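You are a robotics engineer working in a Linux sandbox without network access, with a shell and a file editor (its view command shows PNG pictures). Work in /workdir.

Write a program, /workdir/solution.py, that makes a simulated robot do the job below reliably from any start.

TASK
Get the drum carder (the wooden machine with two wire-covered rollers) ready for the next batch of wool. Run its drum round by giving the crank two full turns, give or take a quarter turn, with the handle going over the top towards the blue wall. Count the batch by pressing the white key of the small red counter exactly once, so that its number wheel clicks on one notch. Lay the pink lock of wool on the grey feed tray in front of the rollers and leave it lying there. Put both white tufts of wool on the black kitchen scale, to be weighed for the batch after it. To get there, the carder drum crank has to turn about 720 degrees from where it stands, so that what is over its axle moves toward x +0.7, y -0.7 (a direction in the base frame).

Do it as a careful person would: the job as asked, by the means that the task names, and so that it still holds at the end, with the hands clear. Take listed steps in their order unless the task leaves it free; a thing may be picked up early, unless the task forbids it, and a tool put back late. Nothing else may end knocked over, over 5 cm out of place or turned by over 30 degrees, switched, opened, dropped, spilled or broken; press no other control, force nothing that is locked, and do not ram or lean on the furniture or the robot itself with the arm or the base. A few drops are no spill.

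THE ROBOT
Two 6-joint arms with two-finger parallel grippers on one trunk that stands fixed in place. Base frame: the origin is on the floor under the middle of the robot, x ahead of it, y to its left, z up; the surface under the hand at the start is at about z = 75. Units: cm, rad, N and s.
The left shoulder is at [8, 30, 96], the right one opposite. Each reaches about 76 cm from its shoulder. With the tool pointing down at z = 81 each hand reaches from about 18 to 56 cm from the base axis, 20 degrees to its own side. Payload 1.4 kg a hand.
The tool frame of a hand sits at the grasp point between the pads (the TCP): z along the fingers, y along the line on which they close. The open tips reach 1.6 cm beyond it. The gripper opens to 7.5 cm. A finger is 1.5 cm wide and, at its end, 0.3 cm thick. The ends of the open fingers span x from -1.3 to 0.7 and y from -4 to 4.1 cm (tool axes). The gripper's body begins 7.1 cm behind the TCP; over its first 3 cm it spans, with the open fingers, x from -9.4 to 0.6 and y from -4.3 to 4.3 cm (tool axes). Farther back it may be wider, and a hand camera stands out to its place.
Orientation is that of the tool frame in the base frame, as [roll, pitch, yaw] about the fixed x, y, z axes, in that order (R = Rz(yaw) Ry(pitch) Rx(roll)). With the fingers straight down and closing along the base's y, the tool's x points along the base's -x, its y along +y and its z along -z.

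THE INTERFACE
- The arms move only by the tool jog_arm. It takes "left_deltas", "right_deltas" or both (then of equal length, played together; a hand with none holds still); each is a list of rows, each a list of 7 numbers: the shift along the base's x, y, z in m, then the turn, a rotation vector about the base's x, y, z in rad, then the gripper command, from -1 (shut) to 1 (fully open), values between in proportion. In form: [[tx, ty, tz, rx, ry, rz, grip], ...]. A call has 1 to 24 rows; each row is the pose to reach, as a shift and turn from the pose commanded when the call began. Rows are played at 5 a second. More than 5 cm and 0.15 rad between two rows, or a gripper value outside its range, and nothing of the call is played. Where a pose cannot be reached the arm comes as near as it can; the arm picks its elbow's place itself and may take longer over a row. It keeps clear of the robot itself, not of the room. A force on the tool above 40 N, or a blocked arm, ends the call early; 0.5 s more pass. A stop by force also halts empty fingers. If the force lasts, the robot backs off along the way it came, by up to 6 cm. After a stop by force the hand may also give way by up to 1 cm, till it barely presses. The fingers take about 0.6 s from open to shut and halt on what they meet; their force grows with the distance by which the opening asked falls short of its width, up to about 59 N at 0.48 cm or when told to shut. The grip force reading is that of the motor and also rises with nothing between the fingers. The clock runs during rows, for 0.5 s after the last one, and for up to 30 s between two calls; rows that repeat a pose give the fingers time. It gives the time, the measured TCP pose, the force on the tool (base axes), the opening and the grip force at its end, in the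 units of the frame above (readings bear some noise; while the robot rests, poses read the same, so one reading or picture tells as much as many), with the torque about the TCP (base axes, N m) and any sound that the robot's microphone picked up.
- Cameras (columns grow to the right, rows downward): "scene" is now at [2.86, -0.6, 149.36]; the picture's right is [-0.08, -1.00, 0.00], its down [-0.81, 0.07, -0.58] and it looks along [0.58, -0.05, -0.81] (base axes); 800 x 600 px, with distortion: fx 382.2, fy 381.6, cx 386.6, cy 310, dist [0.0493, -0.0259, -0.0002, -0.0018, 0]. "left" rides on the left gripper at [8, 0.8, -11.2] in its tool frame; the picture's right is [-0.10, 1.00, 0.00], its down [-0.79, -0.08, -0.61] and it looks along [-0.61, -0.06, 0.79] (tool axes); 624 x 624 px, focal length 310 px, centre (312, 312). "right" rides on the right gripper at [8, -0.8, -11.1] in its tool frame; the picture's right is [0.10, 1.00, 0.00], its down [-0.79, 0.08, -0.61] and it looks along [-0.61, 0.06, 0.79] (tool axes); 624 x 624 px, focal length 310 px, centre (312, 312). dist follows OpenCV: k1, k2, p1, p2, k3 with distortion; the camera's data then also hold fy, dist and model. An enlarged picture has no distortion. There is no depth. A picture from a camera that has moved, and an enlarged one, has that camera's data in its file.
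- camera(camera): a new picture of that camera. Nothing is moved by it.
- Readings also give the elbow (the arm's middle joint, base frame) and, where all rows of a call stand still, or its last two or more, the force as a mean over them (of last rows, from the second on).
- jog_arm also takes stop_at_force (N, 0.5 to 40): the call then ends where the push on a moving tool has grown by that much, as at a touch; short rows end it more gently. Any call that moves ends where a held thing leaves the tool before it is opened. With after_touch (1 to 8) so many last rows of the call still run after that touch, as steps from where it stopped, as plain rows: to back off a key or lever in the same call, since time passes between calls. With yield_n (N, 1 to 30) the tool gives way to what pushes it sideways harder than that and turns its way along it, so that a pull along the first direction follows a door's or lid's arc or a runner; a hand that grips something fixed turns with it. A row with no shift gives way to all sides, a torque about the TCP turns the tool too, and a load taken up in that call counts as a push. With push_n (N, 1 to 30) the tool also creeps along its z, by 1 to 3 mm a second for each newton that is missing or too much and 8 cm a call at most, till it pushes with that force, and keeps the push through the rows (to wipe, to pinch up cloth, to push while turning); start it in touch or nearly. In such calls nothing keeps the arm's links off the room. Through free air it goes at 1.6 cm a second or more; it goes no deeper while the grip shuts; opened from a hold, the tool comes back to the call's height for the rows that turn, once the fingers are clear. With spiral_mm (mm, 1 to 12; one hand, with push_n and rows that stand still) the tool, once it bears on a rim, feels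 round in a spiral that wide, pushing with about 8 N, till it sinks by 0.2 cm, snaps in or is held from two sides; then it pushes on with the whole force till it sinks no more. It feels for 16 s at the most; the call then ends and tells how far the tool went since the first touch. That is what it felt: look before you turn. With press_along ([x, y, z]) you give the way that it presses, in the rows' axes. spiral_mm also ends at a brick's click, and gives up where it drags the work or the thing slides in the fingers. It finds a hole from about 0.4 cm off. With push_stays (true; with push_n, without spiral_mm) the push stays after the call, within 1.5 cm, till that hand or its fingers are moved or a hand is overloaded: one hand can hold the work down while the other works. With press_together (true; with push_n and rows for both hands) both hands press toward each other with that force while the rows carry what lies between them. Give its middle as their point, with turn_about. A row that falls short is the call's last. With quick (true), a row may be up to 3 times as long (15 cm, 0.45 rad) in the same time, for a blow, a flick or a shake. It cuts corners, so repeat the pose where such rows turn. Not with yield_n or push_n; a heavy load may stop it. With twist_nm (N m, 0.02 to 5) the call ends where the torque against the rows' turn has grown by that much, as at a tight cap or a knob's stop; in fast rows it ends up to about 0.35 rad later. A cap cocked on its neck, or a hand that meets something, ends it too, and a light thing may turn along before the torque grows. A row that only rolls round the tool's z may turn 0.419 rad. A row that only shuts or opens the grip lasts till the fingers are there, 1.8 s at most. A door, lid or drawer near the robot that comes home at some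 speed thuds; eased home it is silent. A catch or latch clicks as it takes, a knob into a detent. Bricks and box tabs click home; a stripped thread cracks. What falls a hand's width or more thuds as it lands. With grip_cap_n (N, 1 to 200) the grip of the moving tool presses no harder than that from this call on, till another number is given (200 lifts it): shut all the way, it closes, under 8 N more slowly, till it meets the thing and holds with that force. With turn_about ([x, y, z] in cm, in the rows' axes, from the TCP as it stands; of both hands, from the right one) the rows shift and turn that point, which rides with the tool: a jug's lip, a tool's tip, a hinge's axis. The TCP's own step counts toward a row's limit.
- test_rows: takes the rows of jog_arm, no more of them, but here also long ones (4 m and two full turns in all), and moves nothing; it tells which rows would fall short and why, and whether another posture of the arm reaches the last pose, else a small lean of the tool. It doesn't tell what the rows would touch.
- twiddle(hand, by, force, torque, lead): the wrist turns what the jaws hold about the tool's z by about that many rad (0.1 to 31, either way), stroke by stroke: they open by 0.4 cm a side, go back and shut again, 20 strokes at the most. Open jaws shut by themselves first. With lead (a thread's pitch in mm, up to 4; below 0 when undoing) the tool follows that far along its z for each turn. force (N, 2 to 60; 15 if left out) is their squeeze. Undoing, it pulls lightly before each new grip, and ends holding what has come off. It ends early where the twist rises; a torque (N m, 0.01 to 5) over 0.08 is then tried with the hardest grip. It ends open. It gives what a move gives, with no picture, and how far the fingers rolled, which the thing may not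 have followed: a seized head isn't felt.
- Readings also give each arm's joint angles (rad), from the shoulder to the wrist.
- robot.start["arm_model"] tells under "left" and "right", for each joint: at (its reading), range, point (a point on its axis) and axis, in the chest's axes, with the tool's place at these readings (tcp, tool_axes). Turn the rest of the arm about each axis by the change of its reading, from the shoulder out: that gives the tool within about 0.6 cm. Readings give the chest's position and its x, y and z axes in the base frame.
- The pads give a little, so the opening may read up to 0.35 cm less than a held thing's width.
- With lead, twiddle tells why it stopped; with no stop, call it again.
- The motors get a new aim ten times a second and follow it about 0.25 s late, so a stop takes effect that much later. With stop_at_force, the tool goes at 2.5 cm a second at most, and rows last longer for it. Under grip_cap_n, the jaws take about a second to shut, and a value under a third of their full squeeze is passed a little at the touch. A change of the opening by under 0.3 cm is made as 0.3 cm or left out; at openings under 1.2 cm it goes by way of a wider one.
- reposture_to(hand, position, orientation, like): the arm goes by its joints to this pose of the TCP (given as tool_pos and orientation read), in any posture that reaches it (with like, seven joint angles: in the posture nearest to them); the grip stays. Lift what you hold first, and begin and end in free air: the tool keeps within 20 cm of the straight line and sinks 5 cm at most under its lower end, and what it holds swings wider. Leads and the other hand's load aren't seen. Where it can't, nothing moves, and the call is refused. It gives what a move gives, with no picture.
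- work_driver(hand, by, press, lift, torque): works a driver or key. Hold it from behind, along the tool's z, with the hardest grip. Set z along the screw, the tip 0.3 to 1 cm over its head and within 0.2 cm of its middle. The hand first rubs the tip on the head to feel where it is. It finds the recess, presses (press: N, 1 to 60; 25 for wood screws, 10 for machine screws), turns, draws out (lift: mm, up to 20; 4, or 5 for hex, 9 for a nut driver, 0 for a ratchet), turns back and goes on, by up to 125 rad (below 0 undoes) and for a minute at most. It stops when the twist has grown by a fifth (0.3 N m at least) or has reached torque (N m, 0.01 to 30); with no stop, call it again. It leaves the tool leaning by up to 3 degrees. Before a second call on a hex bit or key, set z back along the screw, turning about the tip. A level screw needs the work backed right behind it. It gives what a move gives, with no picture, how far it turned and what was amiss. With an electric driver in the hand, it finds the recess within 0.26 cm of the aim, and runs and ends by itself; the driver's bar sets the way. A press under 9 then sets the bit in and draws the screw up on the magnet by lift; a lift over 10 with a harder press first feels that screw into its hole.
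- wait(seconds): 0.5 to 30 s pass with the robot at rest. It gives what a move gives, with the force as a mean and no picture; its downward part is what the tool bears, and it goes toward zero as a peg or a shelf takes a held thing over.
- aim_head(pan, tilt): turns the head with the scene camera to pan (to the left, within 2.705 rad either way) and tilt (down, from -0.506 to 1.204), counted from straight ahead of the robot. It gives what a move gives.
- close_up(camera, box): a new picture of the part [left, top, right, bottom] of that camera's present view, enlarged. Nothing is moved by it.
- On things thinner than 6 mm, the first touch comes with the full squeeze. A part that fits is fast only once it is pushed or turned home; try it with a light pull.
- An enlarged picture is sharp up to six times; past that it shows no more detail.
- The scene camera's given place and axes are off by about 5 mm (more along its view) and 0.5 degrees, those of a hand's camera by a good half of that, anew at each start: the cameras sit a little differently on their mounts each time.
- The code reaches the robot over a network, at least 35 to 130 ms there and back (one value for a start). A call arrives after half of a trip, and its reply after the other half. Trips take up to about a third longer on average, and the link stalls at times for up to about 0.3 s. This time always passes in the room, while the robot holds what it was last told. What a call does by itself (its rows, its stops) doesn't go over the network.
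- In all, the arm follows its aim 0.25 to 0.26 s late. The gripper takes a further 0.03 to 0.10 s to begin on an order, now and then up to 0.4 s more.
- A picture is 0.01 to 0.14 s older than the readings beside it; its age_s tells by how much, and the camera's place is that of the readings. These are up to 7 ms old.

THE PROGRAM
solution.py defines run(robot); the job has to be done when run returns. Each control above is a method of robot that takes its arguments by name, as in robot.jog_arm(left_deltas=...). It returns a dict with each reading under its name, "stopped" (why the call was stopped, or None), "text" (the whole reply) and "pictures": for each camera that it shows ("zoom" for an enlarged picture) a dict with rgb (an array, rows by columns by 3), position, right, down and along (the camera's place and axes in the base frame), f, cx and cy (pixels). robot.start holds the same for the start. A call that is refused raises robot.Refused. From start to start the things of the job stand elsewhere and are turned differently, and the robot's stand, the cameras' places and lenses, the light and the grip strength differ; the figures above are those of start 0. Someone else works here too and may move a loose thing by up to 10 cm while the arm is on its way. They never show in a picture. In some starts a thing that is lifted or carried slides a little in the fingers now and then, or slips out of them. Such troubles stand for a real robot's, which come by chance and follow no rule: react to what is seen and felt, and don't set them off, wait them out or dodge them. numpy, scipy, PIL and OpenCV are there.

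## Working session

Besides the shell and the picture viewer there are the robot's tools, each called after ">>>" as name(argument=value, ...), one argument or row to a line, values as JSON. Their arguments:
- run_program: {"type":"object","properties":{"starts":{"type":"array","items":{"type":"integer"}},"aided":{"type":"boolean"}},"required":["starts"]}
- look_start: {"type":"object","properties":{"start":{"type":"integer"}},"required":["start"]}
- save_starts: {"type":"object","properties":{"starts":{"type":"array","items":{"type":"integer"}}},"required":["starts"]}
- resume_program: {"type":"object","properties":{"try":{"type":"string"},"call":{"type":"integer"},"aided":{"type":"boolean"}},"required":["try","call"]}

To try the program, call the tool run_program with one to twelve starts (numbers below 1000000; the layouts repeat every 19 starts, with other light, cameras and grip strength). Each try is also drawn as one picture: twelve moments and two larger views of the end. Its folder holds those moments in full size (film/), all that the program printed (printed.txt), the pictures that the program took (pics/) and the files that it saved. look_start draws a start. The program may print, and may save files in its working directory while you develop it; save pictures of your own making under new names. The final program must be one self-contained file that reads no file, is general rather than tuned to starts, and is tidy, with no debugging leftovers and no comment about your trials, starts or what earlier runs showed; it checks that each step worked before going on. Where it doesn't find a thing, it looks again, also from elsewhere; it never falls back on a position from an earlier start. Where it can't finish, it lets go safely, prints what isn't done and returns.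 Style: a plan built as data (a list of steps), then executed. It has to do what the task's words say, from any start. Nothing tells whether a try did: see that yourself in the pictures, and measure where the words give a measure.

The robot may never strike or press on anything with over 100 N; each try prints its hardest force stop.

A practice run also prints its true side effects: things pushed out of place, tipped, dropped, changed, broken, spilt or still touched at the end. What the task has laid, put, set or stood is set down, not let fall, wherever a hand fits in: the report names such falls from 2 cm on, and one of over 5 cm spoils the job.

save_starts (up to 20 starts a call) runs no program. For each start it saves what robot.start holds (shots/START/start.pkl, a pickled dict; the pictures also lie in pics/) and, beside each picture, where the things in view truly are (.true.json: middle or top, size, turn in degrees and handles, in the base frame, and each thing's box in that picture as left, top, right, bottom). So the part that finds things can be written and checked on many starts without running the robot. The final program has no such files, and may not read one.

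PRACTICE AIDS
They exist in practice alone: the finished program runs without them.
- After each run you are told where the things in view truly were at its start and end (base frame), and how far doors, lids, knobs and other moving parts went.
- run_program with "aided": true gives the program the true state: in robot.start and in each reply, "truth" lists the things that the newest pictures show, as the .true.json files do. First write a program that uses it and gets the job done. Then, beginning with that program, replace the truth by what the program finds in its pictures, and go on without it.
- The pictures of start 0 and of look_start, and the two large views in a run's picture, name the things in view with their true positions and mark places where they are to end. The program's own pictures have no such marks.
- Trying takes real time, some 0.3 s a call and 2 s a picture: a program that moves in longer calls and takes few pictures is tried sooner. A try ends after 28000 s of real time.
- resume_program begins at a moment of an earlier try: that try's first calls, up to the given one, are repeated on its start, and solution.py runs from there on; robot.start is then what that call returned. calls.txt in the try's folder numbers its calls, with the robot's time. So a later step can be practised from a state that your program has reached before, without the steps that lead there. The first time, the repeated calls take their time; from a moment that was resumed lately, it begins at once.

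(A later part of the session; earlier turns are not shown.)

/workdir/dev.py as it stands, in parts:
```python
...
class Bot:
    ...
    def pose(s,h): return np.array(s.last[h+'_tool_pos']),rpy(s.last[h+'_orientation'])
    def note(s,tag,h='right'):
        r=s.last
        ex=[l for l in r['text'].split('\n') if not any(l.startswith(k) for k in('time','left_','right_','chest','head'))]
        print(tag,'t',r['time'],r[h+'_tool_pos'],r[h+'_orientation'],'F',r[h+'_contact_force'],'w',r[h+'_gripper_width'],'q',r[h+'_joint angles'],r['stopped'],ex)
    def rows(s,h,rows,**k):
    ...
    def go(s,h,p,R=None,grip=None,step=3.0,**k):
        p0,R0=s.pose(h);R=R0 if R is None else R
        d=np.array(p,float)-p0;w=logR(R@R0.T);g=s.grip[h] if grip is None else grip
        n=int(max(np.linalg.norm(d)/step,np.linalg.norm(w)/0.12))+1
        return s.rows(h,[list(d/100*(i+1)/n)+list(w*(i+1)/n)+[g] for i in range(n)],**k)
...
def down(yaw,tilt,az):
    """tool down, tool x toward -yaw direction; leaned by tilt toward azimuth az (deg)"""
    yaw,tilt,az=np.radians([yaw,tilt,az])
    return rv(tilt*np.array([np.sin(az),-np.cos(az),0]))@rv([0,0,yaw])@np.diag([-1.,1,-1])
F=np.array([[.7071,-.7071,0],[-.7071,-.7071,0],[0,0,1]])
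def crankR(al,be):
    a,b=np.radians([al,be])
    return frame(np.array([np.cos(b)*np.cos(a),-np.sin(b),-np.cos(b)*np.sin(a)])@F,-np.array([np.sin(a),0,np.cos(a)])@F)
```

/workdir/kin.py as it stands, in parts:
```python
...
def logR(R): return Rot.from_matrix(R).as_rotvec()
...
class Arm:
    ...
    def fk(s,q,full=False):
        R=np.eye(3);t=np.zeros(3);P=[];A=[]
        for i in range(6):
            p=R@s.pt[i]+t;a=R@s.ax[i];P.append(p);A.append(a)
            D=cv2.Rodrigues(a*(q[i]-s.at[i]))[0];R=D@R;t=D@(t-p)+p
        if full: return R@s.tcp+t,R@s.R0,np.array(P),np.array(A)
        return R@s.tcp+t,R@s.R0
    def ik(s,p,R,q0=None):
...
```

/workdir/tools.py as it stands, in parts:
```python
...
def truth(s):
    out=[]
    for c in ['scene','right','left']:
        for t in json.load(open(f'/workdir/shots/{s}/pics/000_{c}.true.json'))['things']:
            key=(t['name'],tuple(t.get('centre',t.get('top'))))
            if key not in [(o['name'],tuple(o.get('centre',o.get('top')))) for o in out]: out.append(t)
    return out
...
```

```bash
cd /workdir; ls; cat kin.py; cat dev.py; cat solution.py
```

```text
__pycache__
crank_test.py
crankplan.py
crankplan2.py
dev.py
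kin.py
m3.py
m4.py
m5.py
m6.py
meas.py
meas2.py
pics
reg.py
runs
shots
solution.py
start0
tmp
tools.py
import numpy as np, cv2
from scipy.spatial.transform import Rotation as Rot
def rv(v): return Rot.from_rotvec(np.asarray(v,float)).as_matrix()
def logR(R): return Rot.from_matrix(R).as_rotvec()
def rpy(o): return Rot.from_euler('xyz',o).as_matrix()
def to_rpy(R): return Rot.from_matrix(R).as_euler('xyz')
def unit(v): v=np.asarray(v,float); return v/np.linalg.norm(v)
class Arm:
    def __init__(s,start,side):
        m=start['arm_model'][side]; s.idx=[0,1,3,4,5,6]
        c=np.array(start['chest position'])
        s.at=np.array(m['at'])[s.idx]; s.rng=np.array(m['range'])[s.idx]
        s.pt=np.array(m['point'])[s.idx]+c; s.ax=np.array([unit(m['axis'][i]) for i in s.idx])
        s.tcp=np.array(m['tcp'])+c; s.R0=Rot.from_matrix(np.array(m['tool_axes']).T).as_matrix()
    def fk(s,q,full=False):
        R=np.eye(3);t=np.zeros(3);P=[];A=[]
        for i in range(6):
            p=R@s.pt[i]+t;a=R@s.ax[i];P.append(p);A.append(a)
            D=cv2.Rodrigues(a*(q[i]-s.at[i]))[0];R=D@R;t=D@(t-p)+p
        if full: return R@s.tcp+t,R@s.R0,np.array(P),np.array(A)
        return R@s.tcp+t,R@s.R0
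    def ik(s,p,R,q0=None):
        q=(s.at if q0 is None else np.array(q0)).copy()
        for it in range(80):
            x,Rx,P,A=s.fk(q,True)
            e=np.r_[p-x,20*logR(R@Rx.T)]
            if np.linalg.norm(e)<0.01: break
            J=np.vstack([np.cross(A,x-P).T,20*A.T])
            dq=np.linalg.solve(J.T@J+1.0*np.eye(6),J.T@e)
            dq*=min(1,0.4/np.abs(dq).max())
            q=np.clip(q+dq,s.rng[:,0],s.rng[:,1])
        return q,np.linalg.norm(e)
def frame(z,y):
    z=unit(z);y=np.asarray(y,float);y=unit(y-z*(y@z));return np.c_[np.cross(y,z),y,z]
def project(c,P):
    P=np.atleast_2d(P)-np.array(c['position']);X=P@np.array([c['right'],c['down'],c['along']]).T
    x=X[:,0]/X[:,2];y=X[:,1]/X[:,2]
    if c.get('dist') is not None:
        k1,k2,p1,p2,k3=c['dist'];r=x*x+y*y;g=1+k1*r+k2*r*r+k3*r**3
        x,y=x*g+2*p1*x*y+p2*(r+2*x*x),y*g+p1*(r+2*y*y)+2*p2*x*y
    return np.c_[c['f']*x+c['cx'],c.get('fy',c['f'])*y+c['cy']]
def rays(c,uv):
    uv=np.atleast_2d(np.asarray(uv,float))
    K=np.array([[c['f'],0,c['cx']],[0,c.get('fy',c['f']),c['cy']],[0,0,1]])
    d=np.array(c['dist'],float) if c.get('dist') is not None else np.zeros(5)
    n=cv2.undistortPoints(uv[:,None],K,d)[:,0]
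    D=np.c_[n,np.ones(len(n))]@np.array([c['right'],c['down'],c['along']])
    return D/np.linalg.norm(D,axis=1,keepdims=True)
def on_z(c,uv,z):
    D=rays(c,uv);o=np.array(c['position']);return o+D*((z-o[2])/D[:,2:3])
def tri(obs):
    A=np.zeros((3,3));b=np.zeros(3)
    for c,uv in obs:
        d=rays(c,uv)[0];M=np.eye(3)-np.outer(d,d);A+=M;b+=M@np.array(c['position'])
    return np.linalg.solve(A,b)
import sys, pickle, json
import numpy as np
from kin import *
np.set_printoptions(precision=2,suppress=True,linewidth=200)
class Bot:
    def __init__(s,robot):
        s.r=robot;s.last=robot.start;s.grip={'left':1,'right':1};s.log=[]
    def pose(s,h): return np.array(s.last[h+'_tool_pos']),rpy(s.last[h+'_orientation'])
    def note(s,tag,h='right'):
        r=s.last
        ex=[l for l in r['text'].split('\n') if not any(l.startswith(k) for k in('time','left_','right_','chest','head'))]
        print(tag,'t',r['time'],r[h+'_tool_pos'],r[h+'_orientation'],'F',r[h+'_contact_force'],'w',r[h+'_gripper_width'],'q',r[h+'_joint angles'],r['stopped'],ex)
    def rows(s,h,rows,**k):
        for i in range(0,len(rows),24):
            part=np.array(rows[i:i+24],float)
            if i:
                b=np.array(rows[i-1],float);part[:,:3]-=b[:3]
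                for p in part: p[3:6]=logR(rv(p[3:6])@rv(b[3:6]).T)
            s.last=s.r.jog_arm(**{h+'_deltas':part.tolist()},**k)
            if s.last['stopped']: break
        s.grip[h]=rows[-1][6]
        return s.last
    def go(s,h,p,R=None,grip=None,step=3.0,**k):
        p0,R0=s.pose(h);R=R0 if R is None else R
        d=np.array(p,float)-p0;w=logR(R@R0.T);g=s.grip[h] if grip is None else grip
        n=int(max(np.linalg.norm(d)/step,np.linalg.norm(w)/0.12))+1
        return s.rows(h,[list(d/100*(i+1)/n)+list(w*(i+1)/n)+[g] for i in range(n)],**k)
    def shot(s,cam,tag='',box=None):
        r=s.r.camera(camera=cam) if box is None else s.r.close_up(camera=cam,box=[int(b) for b in box])
        c=r['pictures'][cam if box is None else 'zoom']
        s.log.append(dict(tag=tag,cam=cam,pic=c,read={k:v for k,v in s.last.items() if k!='pictures'},truth=r.get('truth')))
        return c
    def zoom(s,cam,c,P,w,tag=''):
        u,v=project(c,np.array(P,float))[0];H,W=c['rgb'].shape[:2];h=w*H/W
        u=np.clip(u,w,W-w);v=np.clip(v,h,H-h)
        return s.shot(cam,tag,[u-w,v-h,u+w,v+h])
    def save(s): pickle.dump(s.log,open('log.pkl','wb'))
def down(yaw,tilt,az):
    """tool down, tool x toward -yaw direction; leaned by tilt toward azimuth az (deg)"""
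    yaw,tilt,az=np.radians([yaw,tilt,az])
    return rv(tilt*np.array([np.sin(az),-np.cos(az),0]))@rv([0,0,yaw])@np.diag([-1.,1,-1])
F=np.array([[.7071,-.7071,0],[-.7071,-.7071,0],[0,0,1]])
def crankR(al,be):
    a,b=np.radians([al,be])
    return frame(np.array([np.cos(b)*np.cos(a),-np.sin(b),-np.cos(b)*np.sin(a)])@F,-np.array([np.sin(a),0,np.cos(a)])@F)
import sys
sys.path.insert(0,'/workdir')
from dev import *
KP=np.array([80,80,80,10,10,10.])
def run(robot):
    b=Bot(robot);h='right';A=Arm(robot.start,h)
    al=17;O=np.array([79.5,-20.2,0]);R=crankR(al,39)
    H=np.array([0,15.2,92.5])@F+O;p=H+R[:,0]*.5
    b.go(h,[40,-26,100],down(0,40,0),.4)
    b.go(h,p-14*R[:,2],R,.4)
    for i in range(2): b.go(h,p-5*R[:,2],R,.4)
    for i in range(2): b.go(h,p,R,.4,step=1)
    b.rows(h,[[0,0,0,0,0,0,-1]]*8,grip_cap_n=8);b.note('shut')
    def crank():
        return [round(t['now'],1) for t in robot.camera(camera='right').get('truth',[]) if 'crank' in t['name']][0]
    p0,R0=b.pose(h);q=np.array(b.last['right_joint angles'])[A.idx];pc,Rc=p0,R0
    C=p0-[0,0,6.7];a0=np.radians(al);slot=np.array([np.cos(a0),0,-np.sin(a0)]);nrm=np.array([np.sin(a0),0,np.cos(a0)])
    def cmd(th,f):
        nonlocal q
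        P=C+np.array([np.sin(th),0,np.cos(th)])*6.7@F;t=np.array([np.cos(th),0,-np.sin(th)])@F
        q,_=A.ik(P,R0,q);x,_,J,Ax=A.fk(q,True)
        return A.fk(q+np.cross(Ax,(x-J)/100)@(f*t)/KP)
    th=0;f=2.5
    for k in range(24):
        a=np.linspace(th,th+np.pi/6,5)[1:];rows=[]
        for i,x in enumerate(a):
            P,Q=cmd(x,f*min(1,(i+1)/4) if k==0 else f);rows.append(list((P-pc)/100)+list(logR(Q@Rc.T))+[-1])
        b.rows(h,rows);th=a[-1];pc,Rc=P,Q
        d=(b.pose(h)[0]-C)@F.T;c=crank();e=d-6.7*np.array([np.sin(np.radians(c)),0,np.cos(np.radians(c))])
        print(int(round(np.degrees(th))),c,'depth %.2f n %.2f w %.2f'%(e@slot,e@nrm,d[1]),(np.array(b.last['right_contact_force'])@F.T).round(),b.last['right_gripper_width'],b.last['right_finger_force'],b.last['stopped'] or '',np.degrees(logR(b.pose(h)[1]@R0.T)@F.T).round())
        if b.last['stopped'] or np.degrees(th)-c>40: break
    b.rows(h,[[0,0,0,0,0,0,.4]]*4)
```

```bash
cd /workdir; cat reg.py; cat tools.py; ls runs; cat runs/013_start0/printed.txt | tail -60
```

```text
from tools import *; from kin import *
from scipy.optimize import least_squares
np.set_printoptions(precision=2,suppress=True,linewidth=200)
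def axes(c): return np.array([c['right'],c['down'],c['along']]).T
def moved(c,w,t):
    d=dict(c);A=rv(w)@axes(c);d['right'],d['down'],d['along']=A.T;d['position']=np.array(c['position'])+t;return d
X0,X1,Y0,Y1,S=10,95,-70,30,12
gx,gy=np.meshgrid(np.arange(X0,X1,1/S),np.arange(Y0,Y1,1/S))
def ortho(c,z=75,rng=45):
    P=np.c_[gx.ravel(),gy.ravel(),np.full(gx.size,z)]
    uv=project(c,P).astype(np.float32);d=(P-c['position'])@np.array(c['along'])
    uv[(d<1)|(np.linalg.norm(P-c['position'],axis=1)>rng)]=-9
    uv=uv.reshape(*gx.shape,2)
    return cv2.remap(c['rgb'],uv[...,0],uv[...,1],cv2.INTER_LINEAR),uv
sift=cv2.SIFT_create(contrastThreshold=0.01)
def feats(im):
    g=cv2.cvtColor(im,cv2.COLOR_RGB2GRAY);m=cv2.erode((im.max(2)>0).astype(np.uint8),np.ones((9,9)))
    g=cv2.createCLAHE(3,(16,16)).apply(g)
    k,d=sift.detectAndCompute(g,m);return np.array([p.pt for p in k]),d
def register(mapf,c,prior=0.5):
    im,uv=ortho(c);k,d=feats(im);K,D=mapf
    m=cv2.BFMatcher().knnMatch(d,D,k=2);m=[a for a,b in m if a.distance<.85*b.distance and np.linalg.norm(k[a.queryIdx]-K[a.trainIdx])<8*S]
    a=k[[x.queryIdx for x in m]];b=K[[x.trainIdx for x in m]]
    H,inl=cv2.findHomography(a,b,cv2.RANSAC,3.0);inl=inl[:,0]>0
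    W=lambda p:np.c_[p[:,0]/S+X0,p[:,1]/S+Y0,np.full(len(p),75.)]
    px=project(c,W(a[inl]));P=W(b[inl])
    r=least_squares(lambda x:np.r_[(project(moved(c,x[:3],x[3:]),P)-px).ravel()],np.zeros(6),loss='soft_l1')
    return r.x,inl.sum(),np.sqrt(np.mean(r.fun**2))
if __name__=='__main__':
    G=pickle.load(open('runs/004_start0/log.pkl','rb'))
    M=ortho(G[0]['pic'],rng=200)[0]
    for g in G[1:7]:
        im,_=ortho(g['pic'],rng=200);m=cv2.erode((im.max(2)>0).astype(np.uint8),np.ones((5,5)))>0;M[m]=im[m]
    Image.fromarray(M[::-1]).save('tmp/a.png');mf=feats(M)
    for g in G:
        if g['cam']!='right':continue
        try:
            x,n,e=register(mf,g['pic']);c=g['pic'];p=np.array(g['read']['right_tool_pos']);R=rpy(g['read']['right_orientation'])
            dt=x[3:]+(rv(x[:3])-np.eye(3))@(p-c['position'])
            print(g['tag'],n,round(e,2),'rot base',np.degrees(x[:3]),'tool',np.degrees(R.T@x[:3]),'cam dt',x[3:],'tcp dt',dt)
        except Exception as ex: print(g['tag'],'fail',str(ex)[:50])
    k=G[3]['pic'];print(project(k,[29.8,-15.4,81.1]))
import pickle, json, numpy as np
from PIL import Image, ImageDraw
def load(s):
    return pickle.load(open(f'/workdir/shots/{s}/start.pkl','rb'))
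def truth(s):
    out=[]
    for c in ['scene','right','left']:
        for t in json.load(open(f'/workdir/shots/{s}/pics/000_{c}.true.json'))['things']:
            key=(t['name'],tuple(t.get('centre',t.get('top'))))
            if key not in [(o['name'],tuple(o.get('centre',o.get('top')))) for o in out]: out.append(t)
    return out
def sheet(ims,cols,path,size=None,labels=None):
    ims=[Image.fromarray(i) if isinstance(i,np.ndarray) else i for i in ims]
    if size: ims=[i.resize(size,Image.LANCZOS) for i in ims]
    w=max(i.size[0] for i in ims);h=max(i.size[1] for i in ims)
    rows=(len(ims)+cols-1)//cols
    S=Image.new('RGB',(w*cols,h*rows))
    for k,i in enumerate(ims):
        i=i.convert('RGB')
        if labels: ImageDraw.Draw(i).text((3,3),str(labels[k]),fill=(255,255,0))
        S.paste(i,((k%cols)*w,(k//cols)*h))
    S.save(path)
def pic(path):
    c=json.load(open(path+'.json')); c['rgb']=np.array(Image.open(path+'.png').convert('RGB')); return c
002_start12
003_start0
004_start0
005_start0
006_start0
007_start0
008_start0
009_start0
010_start0
011_start0
012_start0
013_start0
shut t 14.3 [68.83, -31.6, 92.66] [-1.798, 0.183, -1.698] F [-4.3, -0.2, 1.3] w 2.02 q [0.086, 0.782, 0.0, 1.712, -0.696, 1.738, -1.346] None ["right joints allow a turn about the tool's z of: [3.316, -0.698]"]
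30 27.3 depth 0.46 n -0.01 w 0.08 [-5.  4.  3.] 1.98 6.4  [ 0. -0. -1.]
60 52.8 depth 0.80 n -0.06 w 0.03 [-8.  7.  6.] 1.98 6.1  [ 0.  0. -0.]
90 76.2 depth 0.92 n -0.17 w -0.19 [-2.  2.  6.] 1.96 5.3  [ 1.  1. -1.]
120 106.7 depth 0.41 n -0.22 w -0.11 [ 4. -2.  5.] 1.98 6.3  [ 1.  1. -0.]
150 143.8 depth 0.01 n -0.20 w -0.07 [ 3. -2.  4.] 1.98 7.0  [ 0. -0.  0.]
180 174.2 depth -0.04 n -0.09 w -0.07 [ 6. -3.  1.] 1.98 6.4  [ 1.  0. -0.]
210 204.2 depth -0.00 n -0.07 w 0.01 [ 5. -4.  0.] 2.0 7.7  [ 0.  0. -0.]
240 230.3 depth -0.37 n 0.02 w 0.04 [ 4. -3. -1.] 2.02 9.2  [ 0. -0.  0.]
270 248.7 depth -0.53 n 0.12 w 0.11 [ 2. -3. -1.] 2.07 12.6  [-1. -2.  0.]
300 264.7 depth -0.17 n 0.28 w 0.33 [-3. -2. -1.] 2.14 9.5  [-3. -4.  0.]
330 300.8 depth 2.15 n 0.14 w 0.28 [ 1. -3. -1.] 1.98 5.4 stopped in row 4 (right hand): the held thing left the tool; the commanded pose is now the measured one [-3. -3.  0.]
```

View /workdir/start0/pics/000_scene.png

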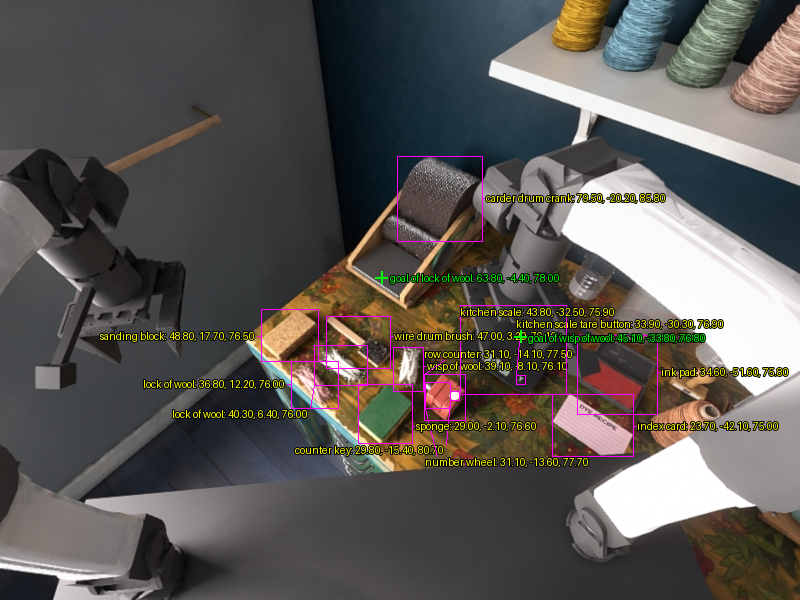

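```bash
cd /workdir; ls runs/013_start0 runs/013_start0/*/ | head -60; cat crankplan2.py; cat m6.py; python -c "
from tools import *
for t in truth(0): print(t)"
```

```text
runs/013_start0:
calls.txt
film
film.png
pics
printed.txt
solution.py

runs/013_start0/film/:
00_0s.png
01_6s.png
02_6s.png
03_14s.png
04_14s.png
05_19s.png
06_19s.png
07_25s.png
08_25s.png
09_32s.png
10_32s.png
11_34s.png

runs/013_start0/pics/:
000_left.json
000_left.png
000_right.json
000_right.png
000_scene.json
000_scene.png
011_right.json
011_right.png
013_right.json
013_right.png
015_right.json
015_right.png
018_right.json
018_right.png
020_right.json
020_right.png
022_right.json
022_right.png
025_right.json
025_right.png
027_right.json
027_right.png
029_right.json
029_right.png
031_right.json
031_right.png
034_right.json
034_right.png
from tools import *; from kin import *
from dev import crankR,F
np.set_printoptions(precision=2,suppress=True,linewidth=200)
O=np.array([79.5,-20.2,0])
prof=np.c_[np.linspace(-1.0,-9.4,12),np.linspace(1.6,-5.5,12)]
P=[]
for s in(-1,1):
    for x,z in prof:
        th=.3+2.3*(1.5-z)/7
        for xx in(x,.65):
            for y in(1,1+th/2,1+th): P.append((xx,s*y,z))
for z in(-6.5,-8.6):
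    for x in(-9.4,-4.4,0.6):
        for y in np.linspace(-4.3,4.3,5): P.append((x,y,z))
for y in(-1.5,1.5):P.append((-9.4,y,-10.8))
for z in(-13,-17,-21,-24):
    for a in np.arange(8)*np.pi/4: P.append((-4.4+3.1*np.cos(a),3.1*np.sin(a),z))
al=np.array([-.61,.06,.79]);dn=np.array([-.79,.08,-.61]);rt=np.array([.1,1,0])
for a in(-1.2,1.2):
    for b in(-1.2,1.2):
        for c in(-.2,-2.7): P.append(np.array([8,-.8,-11.1])+a*rt+b*dn+c*al)
H=np.array(P)
poly=np.array([[-25.2,76.2],[-25.2,79],[-3.8,88.6],[3.8,88.6],[11,83],[11,76.2]],np.float32)
def clear(Q,th):
    u,w,z=Q.T;mx=lambda a:np.maximum(a,0)
    table=(z-75).min()
    sc=np.sqrt(mx(abs(u+16.5)-11)**2+mx(abs(w-33.9)-8.5)**2+mx(z-76.8)**2).min()
    r=np.interp(z,[75,87,90.5,97],[3.1,3.1,1.5,1.5])
    bot=np.hypot(mx(np.hypot(u-7.5,w-24.7)-r),mx(z-97)).min()
    noz=np.sqrt(mx(abs(u-7.5)-1.4)**2+mx(abs(w-24)-4.9)**2+mx(abs(z-94)-3.1)**2).min()
    a=u*np.sin(th)+(z-85.8)*np.cos(th);b=u*np.cos(th)-(z-85.8)*np.sin(th)
    arm=np.sqrt(mx(abs(a-3.35)-4.1)**2+mx(abs(b)-.75)**2+mx(w-11.1)**2).min()
    d=np.array([-cv2.pointPolygonTest(poly,(float(a),float(b)),True) for a,b in zip(u,z)])
    side=np.hypot(mx(d),mx(w-9)).min()
    pul=np.hypot(mx(np.hypot(u+11.7,z-81.6)-4.5),mx(w-10.4)).min()
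    belt=np.sqrt(mx(abs(u+6)-6)**2+mx(abs(z-83)-3.5)**2+mx(w-10.2)**2).min()
    drum=np.hypot(mx(np.hypot(u,z-85.8)-9),mx(w-7.3)).min()
    return np.array([table,sc,min(bot,noz),arm,side,pul,belt,drum])
if __name__=='__main__':
  print('table scale bottle arm side pulley belt drum')
  A=Arm(load(0),'right')
  for wg,g in((14.6,(-.5,0)),(15.2,(-.5,0))):
    for a in(10,20,30,40):
        for be in(26,30,34,38):
            R=crankR(a,be);Rl=F@R;cl=np.ones(8)*99;q=np.array([0,1.2,1.8,0.3,1.57,-1]);Qs=[];err=0
            for th in np.arange(24)*np.pi/12:
                p=np.array([6.7*np.sin(th),wg,85.8+6.7*np.cos(th)])-Rl@[g[0],0,g[1]]
                cl=np.minimum(cl,clear(p+H@Rl.T,th));q,e=A.ik(p@F+O,R,q);Qs.append(q);err=max(err,e)
            print(wg,a,be,cl.round(1),'elbow',np.array(Qs)[:,2].min().round(2),round(err,1))
from crankplan2 import *
print('table scale bottle arm side pulley belt drum')
for wg,g in((15,(-.5,0)),(15.5,(-.3,.4)),(15.8,(-.3,.4))):
  for a in(12,20):
    for be in(37,41,45,49):
        R=crankR(a,be);Rl=F@R;cl=np.ones(8)*99;best=(99,)
        for th in np.arange(48)*np.pi/24:
            p=np.array([6.7*np.sin(th),wg,85.8+6.7*np.cos(th)])-Rl@[g[0],0,g[1]]
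            Q=p+H@Rl.T;cl=np.minimum(cl,clear(Q,th))
            d=np.hypot(Q[:,0]-7.5,Q[:,1]-24.7)
            if d.min()<best[0]:best=(d.min().round(1),H[d.argmin()].round(1),Q[d.argmin()].round(1))
        print(wg,a,be,cl.round(1),*best)
{'name': 'carder drum crank', 'centre': [79.5, -20.2, 85.8], 'handles': [[69.5, -30.2, 92.5]], 'moves': 'turns', 'axis': [0.71, 0.71, 0.0], 'pivot': [79.5, -20.2, 85.8], 'now': 0.0, 'shut_open': [0.0, 360.0], 'box': [397, 156, 482, 241]}
{'name': 'counter key', 'centre': [29.8, -15.4, 80.7], 'handles': [[29.8, -15.4, 81.1]], 'moves': 'slides', 'axis': [0.0, 0.0, -1.0], 'now': -0.0, 'shut_open': [0.0, 0.5], 'box': [450, 391, 459, 400]}
{'name': 'lock of wool', 'centre': [36.8, 12.2, 76.0], 'size': [8.6, 3.3, 2.0], 'yaw': 37.0, 'tilt': 0, 'foot_top_z': [75.0, 77.0], 'box': [291, 361, 338, 408]}
{'name': 'feed tray of the carder', 'top': [63.8, -4.4, 78.0], 'size': [14.0, 6.0], 'yaw': -135.0}
{'name': 'lock of wool', 'centre': [40.3, 6.4, 76.0], 'size': [8.6, 3.3, 2.0], 'yaw': -135.0, 'tilt': 0, 'foot_top_z': [75.0, 77.0], 'box': [314, 345, 367, 385]}
{'name': 'kitchen scale pan', 'top': [45.1, -33.8, 76.8], 'size': [14.6, 14.0], 'yaw': -135.0}
{'name': 'wisp of wool', 'centre': [39.1, -8.1, 76.1], 'size': [7.6, 3.8, 2.3], 'yaw': -14.0, 'tilt': 0, 'foot_top_z': [75.0, 77.3], 'box': [393, 347, 423, 391]}
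{'name': 'number wheel', 'centre': [31.1, -13.6, 77.7], 'moves': 'turns', 'axis': [0.71, 0.71, 0.0], 'pivot': [30.8, -13.9, 77.7], 'now': -0.0, 'shut_open': [0.0, 360.0], 'box': [425, 382, 450, 408]}
{'name': 'row counter', 'centre': [31.1, -14.1, 77.5], 'size': [5.6, 6.0, 5.0], 'yaw': -135.0, 'tilt': 0, 'foot_top_z': [75.0, 80.0], 'box': [424, 374, 465, 420]}
{'name': 'kitchen scale tare button', 'centre': [33.9, -30.3, 76.9], 'handles': [[33.9, -30.3, 77.1]], 'moves': 'slides', 'axis': [0.0, 0.0, -1.0], 'now': -0.0, 'shut_open': [0.0, 0.2], 'box': [516, 375, 525, 384]}
{'name': 'sponge', 'centre': [29.0, -2.1, 76.6], 'corners': [[30.0, -7.4, 77.9], [34.3, -3.2, 75.3], [27.9, 3.2, 75.3], [23.7, -1.1, 75.3]], 'top_z': 78.2, 'box': [358, 384, 412, 443]}
{'name': 'kitchen scale', 'centre': [43.8, -32.5, 75.9], 'size': [17.0, 22.0, 1.8], 'yaw': -135.0, 'tilt': 0, 'foot_top_z': [75.0, 76.8], 'box': [460, 305, 566, 394]}
{'name': 'sanding block', 'centre': [48.8, 17.7, 76.5], 'size': [11.0, 6.2, 3.0], 'yaw': -45.0, 'tilt': 0, 'foot_top_z': [75.0, 78.0], 'box': [261, 309, 318, 361]}
{'name': 'index card', 'centre': [23.7, -42.1, 75.0], 'size': [12.7, 7.6, 0.0], 'yaw': -135.0, 'tilt': 0, 'foot_top_z': [75.0, 75.0], 'box': [552, 394, 633, 456]}
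{'name': 'wire drum brush', 'centre': [47.0, 3.2, 76.1], 'size': [17.0, 4.4, 2.2], 'yaw': -135.0, 'tilt': 0, 'foot_top_z': [75.0, 77.2], 'box': [326, 316, 390, 368]}
{'name': 'ink pad', 'centre': [34.6, -51.6, 75.8], 'size': [11.0, 14.4, 1.6], 'yaw': -135.0, 'tilt': 0, 'foot_top_z': [75.0, 76.6], 'box': [577, 335, 657, 414]}
```

```bash
cd /workdir; cat > solution.py <<'EOF'
import sys
sys.path.insert(0,'/workdir')
from dev import *
KP=np.array([80,80,80,10,10,10.])
def run(robot):
    b=Bot(robot);h='right';A=Arm(robot.start,h)
    al=17;O=np.array([79.5,-20.2,0]);R=crankR(al,39)
    H=np.array([0,15.2,92.5])@F+O;p=H+R[:,0]*.5
    b.go(h,[40,-26,100],down(0,40,0),.4)
    b.go(h,p-14*R[:,2],R,.4)
    for i in range(2): b.go(h,p-5*R[:,2],R,.4)
    for i in range(2): b.go(h,p,R,.4,step=1)
    b.rows(h,[[0,0,0,0,0,0,-1]]*8,grip_cap_n=8);b.note('shut')
    def crank():
        return [round(t['now'],1) for t in robot.camera(camera='right').get('truth',[]) if 'crank' in t['name']][0]
    p0,R0=b.pose(h);q=np.array(b.last['right_joint angles'])[A.idx];pc,Rc=p0,R0
    C=p0-[0,0,6.7];a0=np.radians(al);slot=np.array([np.cos(a0),0,-np.sin(a0)])@F;nrm=np.array([np.sin(a0),0,np.cos(a0)])@F;W=F[1]
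    r=6.7;GAP=.6;dia=b.last['right_gripper_width']
    def cmd(ph,d,off,f,wb):
        nonlocal q
        P=C+(r*np.sin(ph)+d)*slot+(r*np.cos(ph)+off)*nrm;t=np.cos(ph)*slot-np.sin(ph)*nrm
        q,_=A.ik(P,R0,q);x,_,J,Ax=A.fk(q,True)
        return A.fk(q+np.cross(Ax,(x-J)/100)@(f*t+wb*W)/KP)
    def want(ph):
        return np.interp(np.degrees(ph)%360,[0,40,80,110,140,220,320,360],[0,.6,-.1,0,.7,-.5,-.6,0])
    ph=-a0;d=0;f=2.;wb=0;prev=(ph,0,0,0,0);held=True
    for k in range(50):
        to=min(ph+np.radians(20),4*np.pi-a0);mid=(ph+to)/2
        hold=abs(np.cos(mid))>np.cos(np.radians(38))
        g=-1 if hold else (dia+GAP)/3.75-1
        off=0 if hold else -np.sign(np.sin(mid))*GAP/2
        dd=d+np.sign(np.cos(mid))*(to-ph) if hold else d+np.clip(want(to)-d,-.5,.5)
        new=(to,dd,off,f,wb);rows=[]
        if hold!=held: rows+=[[0,0,0,0,0,0,g]]*(5 if hold else 1)
        for i in range(1,4):
            P,Q=cmd(*(np.array(prev)+(np.array(new)-prev)*i/3));rows.append(list((P-pc)/100)+list(logR(Q@Rc.T))+[g])
        b.rows(h,rows);pc,Rc=P,Q;prev=new;held=hold
        if b.last['stopped']: pc,Rc=b.pose(h)
        e=b.pose(h)[0]-C;s,n,w=e@slot,e@nrm,e@W
        cand=ph+np.radians(np.arange(-10,50,.25))
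        if hold:
            dm=d+np.sign(np.cos(mid))*(cand-ph)
            cost=((r*np.sin(cand)+dm-s)/.3)**2+((r*np.cos(cand)-n)/.4)**2
        else:
            cost=((r*np.sin(cand)+dd-s)/1.)**2+((r*np.cos(cand)+off-n)/.2)**2
        ph=cand[cost.argmin()];d=s-r*np.sin(ph)
        f=np.clip(f+np.degrees(to-ph)*.06,0,8);wb=np.clip(wb-w*1.,-3,3)
        c=crank();ct=np.radians(c)-a0
        print('%d %d %d'%(np.degrees(to+a0),np.degrees(ph+a0),c),'HC'[not hold],'d %.1f/%.1f n %.1f w %.1f f %.1f'%(d,s-r*np.sin(ct),n-r*np.cos(ct),w,f),'%.2f %d'%(b.last['right_gripper_width'],b.last['right_finger_force']),(b.last['stopped'] or '')[25:50],np.degrees(logR(b.pose(h)[1]@R0.T)@F.T).round().astype(int))
        if abs(np.degrees(ph+a0)-c)>40 or ph+a0>4*np.pi-.1: break
    b.rows(h,[[0,0,0,0,0,0,.4]]*4)
EOF
```

```text
(no output)
```

>>> run_program(
  starts=[0],
  aided=true,
)

```text
start 0: the program ran to its end; ended at 78 s after 84 calls; force stops 0; side effects: none; picture: runs/014_start0/film.png
truly, at the start (base frame, cm): carder drum crank middle [79.5, -20.2, 85.8], turned to 0.0 degrees (shut 0.0, open 360.0); counter key middle [29.8, -15.4, 80.7], slid to -0.0 (shut 0.0, open 0.5); lock of wool middle [36.8, 12.2, 76.0], turned 37.0 degrees; feed tray of the carder top [63.8, -4.4, 78.0], turned -135.0 degrees; lock of wool middle [40.3, 6.4, 76.0], turned -135.0 degrees; kitchen scale pan top [45.1, -33.8, 76.8], turned -135.0 degrees; wisp of wool middle [39.1, -8.1, 76.1], turned -14.0 degrees; number wheel middle [31.1, -13.6, 77.7], turned to -0.0 degrees (shut 0.0, open 360.0); row counter middle [31.1, -14.1, 77.5], turned -135.0 degrees; kitchen scale tare button middle [33.9, -30.3, 76.9], slid to -0.0 (shut 0.0, open 0.2);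 sponge middle [29.0, -2.1, 76.6]; kitchen scale middle [43.8, -32.5, 75.9], turned -135.0 degrees; sanding block middle [48.8, 17.7, 76.5], turned -45.0 degrees; index card middle [23.7, -42.1, 75.0], turned -135.0 degrees; wire drum brush middle [47.0, 3.2, 76.1], turned -135.0 degrees; ink pad middle [34.6, -51.6, 75.8], turned -135.0 degrees
truly, at the end (base frame, cm): carder drum crank middle [79.5, -20.2, 85.8], turned to 716.9 degrees (shut 0.0, open 360.0); counter key middle [29.8, -15.4, 80.7], slid to -0.0 (shut 0.0, open 0.5); lock of wool middle [36.8, 12.2, 76.0], turned 37.0 degrees; feed tray of the carder top [63.8, -4.4, 78.0], turned -135.0 degrees; lock of wool middle [40.3, 6.4, 76.0], turned -135.0 degrees; kitchen scale pan top [45.1, -33.8, 76.8], turned -135.0 degrees; wisp of wool middle [39.1, -8.1, 76.1], turned -14.0 degrees; mister trigger middle [69.9, -40.4, 92.6], turned to -0.0 degrees (shut 0.0, open 20.0); water mister middle [67.8, -42.5, 86.0], turned -135.0 degrees; carder feed roller middle [70.8, -12.5, 81.6], turned to 143.4 degrees (shut 0.0, open 360.0); kitchen scale middle [43.8, -32.5, 75.9], turned -135.0 degrees; sanding block middle [48.8, 17.7, 76.5], turned -45.0 degrees; cone of yarn middle [71.4, -36.1, 128.9], turned -135.0 degrees; cone of yarn middle [64.2, -41.6, 128.9], turned -135.0 degrees; kitchen scale tare button middle [33.9, -30.3, 76.9], slid to -0.0 (shut 0.0, open 0.2); measuring jug middle [45.3, -62.2, 82.2], turned -115.0 degrees
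truly, parts that move: carder drum crank turns from 0 (shut) to 360 (open) degrees: 0 at the start, -0.1 to 716.9 on the way, 716.9 at the end; counter key slides from 0 (shut) to 5 (open) mm: -0 at the start, -0 to -0 on the way, -0 at the end; number wheel turns from 0 (shut) to 360 (open) degrees: -0 at the start, -0 to -0 on the way, -0 at the end; kitchen scale tare button slides from 0 (shut) to 2 (open) mm: -0 at the start, -0 to -0 on the way, -0 at the end; carder feed roller turns from 0 (shut) to 360 (open) degrees: 0 at the start, 0 to 143.4 on the way, 143.4 at the end; mister trigger turns from 0 (shut) to 20 (open) degrees: -0 at the start, -0 to -0 on the way, -0 at the end
65] [-1.8, 0.18, -1.705] F [-3.1, -0.4, 1.4] w 2.02 q [0.087, 0.784, 0.0, 1.709, -0.691, 1.747, -1.346] None ["right joints allow a turn about the tool's z of: [3.316, -0.698]"]
20 20 20 H d 0.4/0.5 n 0.0 w 0.1 f 2.0 2.00 4  [0 0 0]
40 39 39 H d 0.7/0.7 n -0.0 w 0.0 f 2.0 1.98 3  [0 0 0]
59 60 60 H d 1.1/1.1 n 0.0 w 0.0 f 2.0 1.96 5  [0 0 0]
80 70 68 C d 1.3/1.5 n -0.4 w -0.0 f 2.6 2.67 0  [1 1 0]
90 83 81 C d 1.2/1.3 n -0.5 w -0.1 f 3.0 2.67 1  [ 1  1 -1]
103 107 105 C d 1.1/1.1 n -0.5 w 0.2 f 2.8 2.67 0  [-1 -1  0]
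127 132 130 C d 1.3/1.2 n -0.5 w 0.1 f 2.5 2.67 1  [-1 -1  0]
152 148 146 C d 0.7/0.6 n -0.5 w -0.3 f 2.7 2.67 1  [0 0 1]
168 165 163 C d 0.4/0.2 n -0.4 w -0.5 f 2.9 2.67 1  [0 1 1]
185 182 181 H d 0.1/0.0 n -0.0 w -0.5 f 3.1 1.98 6  [1 1 1]
202 199 200 H d -0.2/-0.0 n -0.1 w -0.4 f 3.3 2.00 7  [0 0 0]
219 215 217 H d -0.4/-0.2 n 0.0 w -0.3 f 3.5 2.02 8  [0 0 0]
235 231 234 H d -0.7/-0.4 n -0.0 w -0.2 f 3.7 2.02 8  [1 1 1]
251 241 240 C d -0.7/-0.8 n 0.4 w 0.2 f 4.3 2.65 1  [-1  0  0]
261 248 247 C d -0.7/-0.8 n 0.5 w 0.3 f 5.1 2.65 1  [-1  0  0]
268 259 259 C d -0.5/-0.5 n 0.4 w 0.1 f 5.6 2.65 1  [-1  0 -1]
279 286 284 C d -0.2/-0.2 n 0.5 w -0.1 f 5.2 2.65 1  [ 2  2 -1]
306 315 314 C d -0.3/-0.2 n 0.5 w 0.4 f 4.6 2.65 1  [ 2  2 -2]
335 330 326 C d 1.0/1.3 n 0.6 w 1.1 f 5.0 2.62 1  [-1  0 -2]
350 354 352 H d 1.5/1.8 n 0.1 w 1.2 f 4.7 1.89 6  [ 0  0 -2]
374 380 377 H d 1.9/2.2 n 0.0 w 0.9 f 4.4 1.84 5  [-1  0 -2]
400 403 403 H d 2.3/2.4 n -0.1 w 0.4 f 4.2 1.79 4  [ 0 -1 -1]
423 429 428 H d 2.7/2.8 n -0.1 w 0.2 f 3.8 1.77 5  [ 0 -1  0]
449 449 446 C d 2.4/2.5 n -0.6 w -0.3 f 3.8 2.69 1  [ 0 -1  1]
469 485 482 C d 2.3/2.2 n -0.6 w -0.7 f 2.9 2.69 1  [-1 -3  2]
505 507 505 C d 1.7/1.6 n -0.5 w -1.2 f 2.7 2.69 1  [ 0 -1  2]
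527 531 529 C d 1.6/1.4 n -0.4 w -1.0 f 2.5 2.69 1  [1 1 2]
551 551 550 H d 1.2/1.1 n 0.1 w -1.0 f 2.5 1.91 11  [1 1 2]
571 569 569 H d 0.9/0.9 n -0.0 w -0.9 f 2.6 1.93 12  [1 0 1]
589 587 588 H d 0.6/0.7 n 0.0 w -0.7 f 2.8 1.96 7  [1 0 1]
607 594 593 C d 0.0/-0.1 n 0.4 w 0.9 f 3.5 2.67 1  [-2  0 -2]
614 602 601 C d -0.3/-0.5 n 0.4 w 0.9 f 4.2 2.69 0  [-2  0 -2]
622 611 610 C d -0.4/-0.5 n 0.4 w 0.6 f 4.9 2.69 1  [-2  0 -1]
631 631 630 C d -0.1/-0.1 n 0.5 w 0.2 f 4.9 2.69 0  [ 0  1 -1]
651 660 658 C d -0.4/-0.4 n 0.5 w 0.2 f 4.4 2.69 1  [ 2  2 -1]
679 679 677 C d -0.1/0.0 n 0.5 w 0.4 f 4.5 2.69 0  [ 0  1 -1]
699 694 691 C d 0.5/0.7 n 0.5 w 0.6 f 4.8 2.69 1  [ 0  0 -1]
714 718 716 H d 0.9/1.0 n 0.1 w 0.6 f 4.5 1.96 5  [ 0  0 -1]
```

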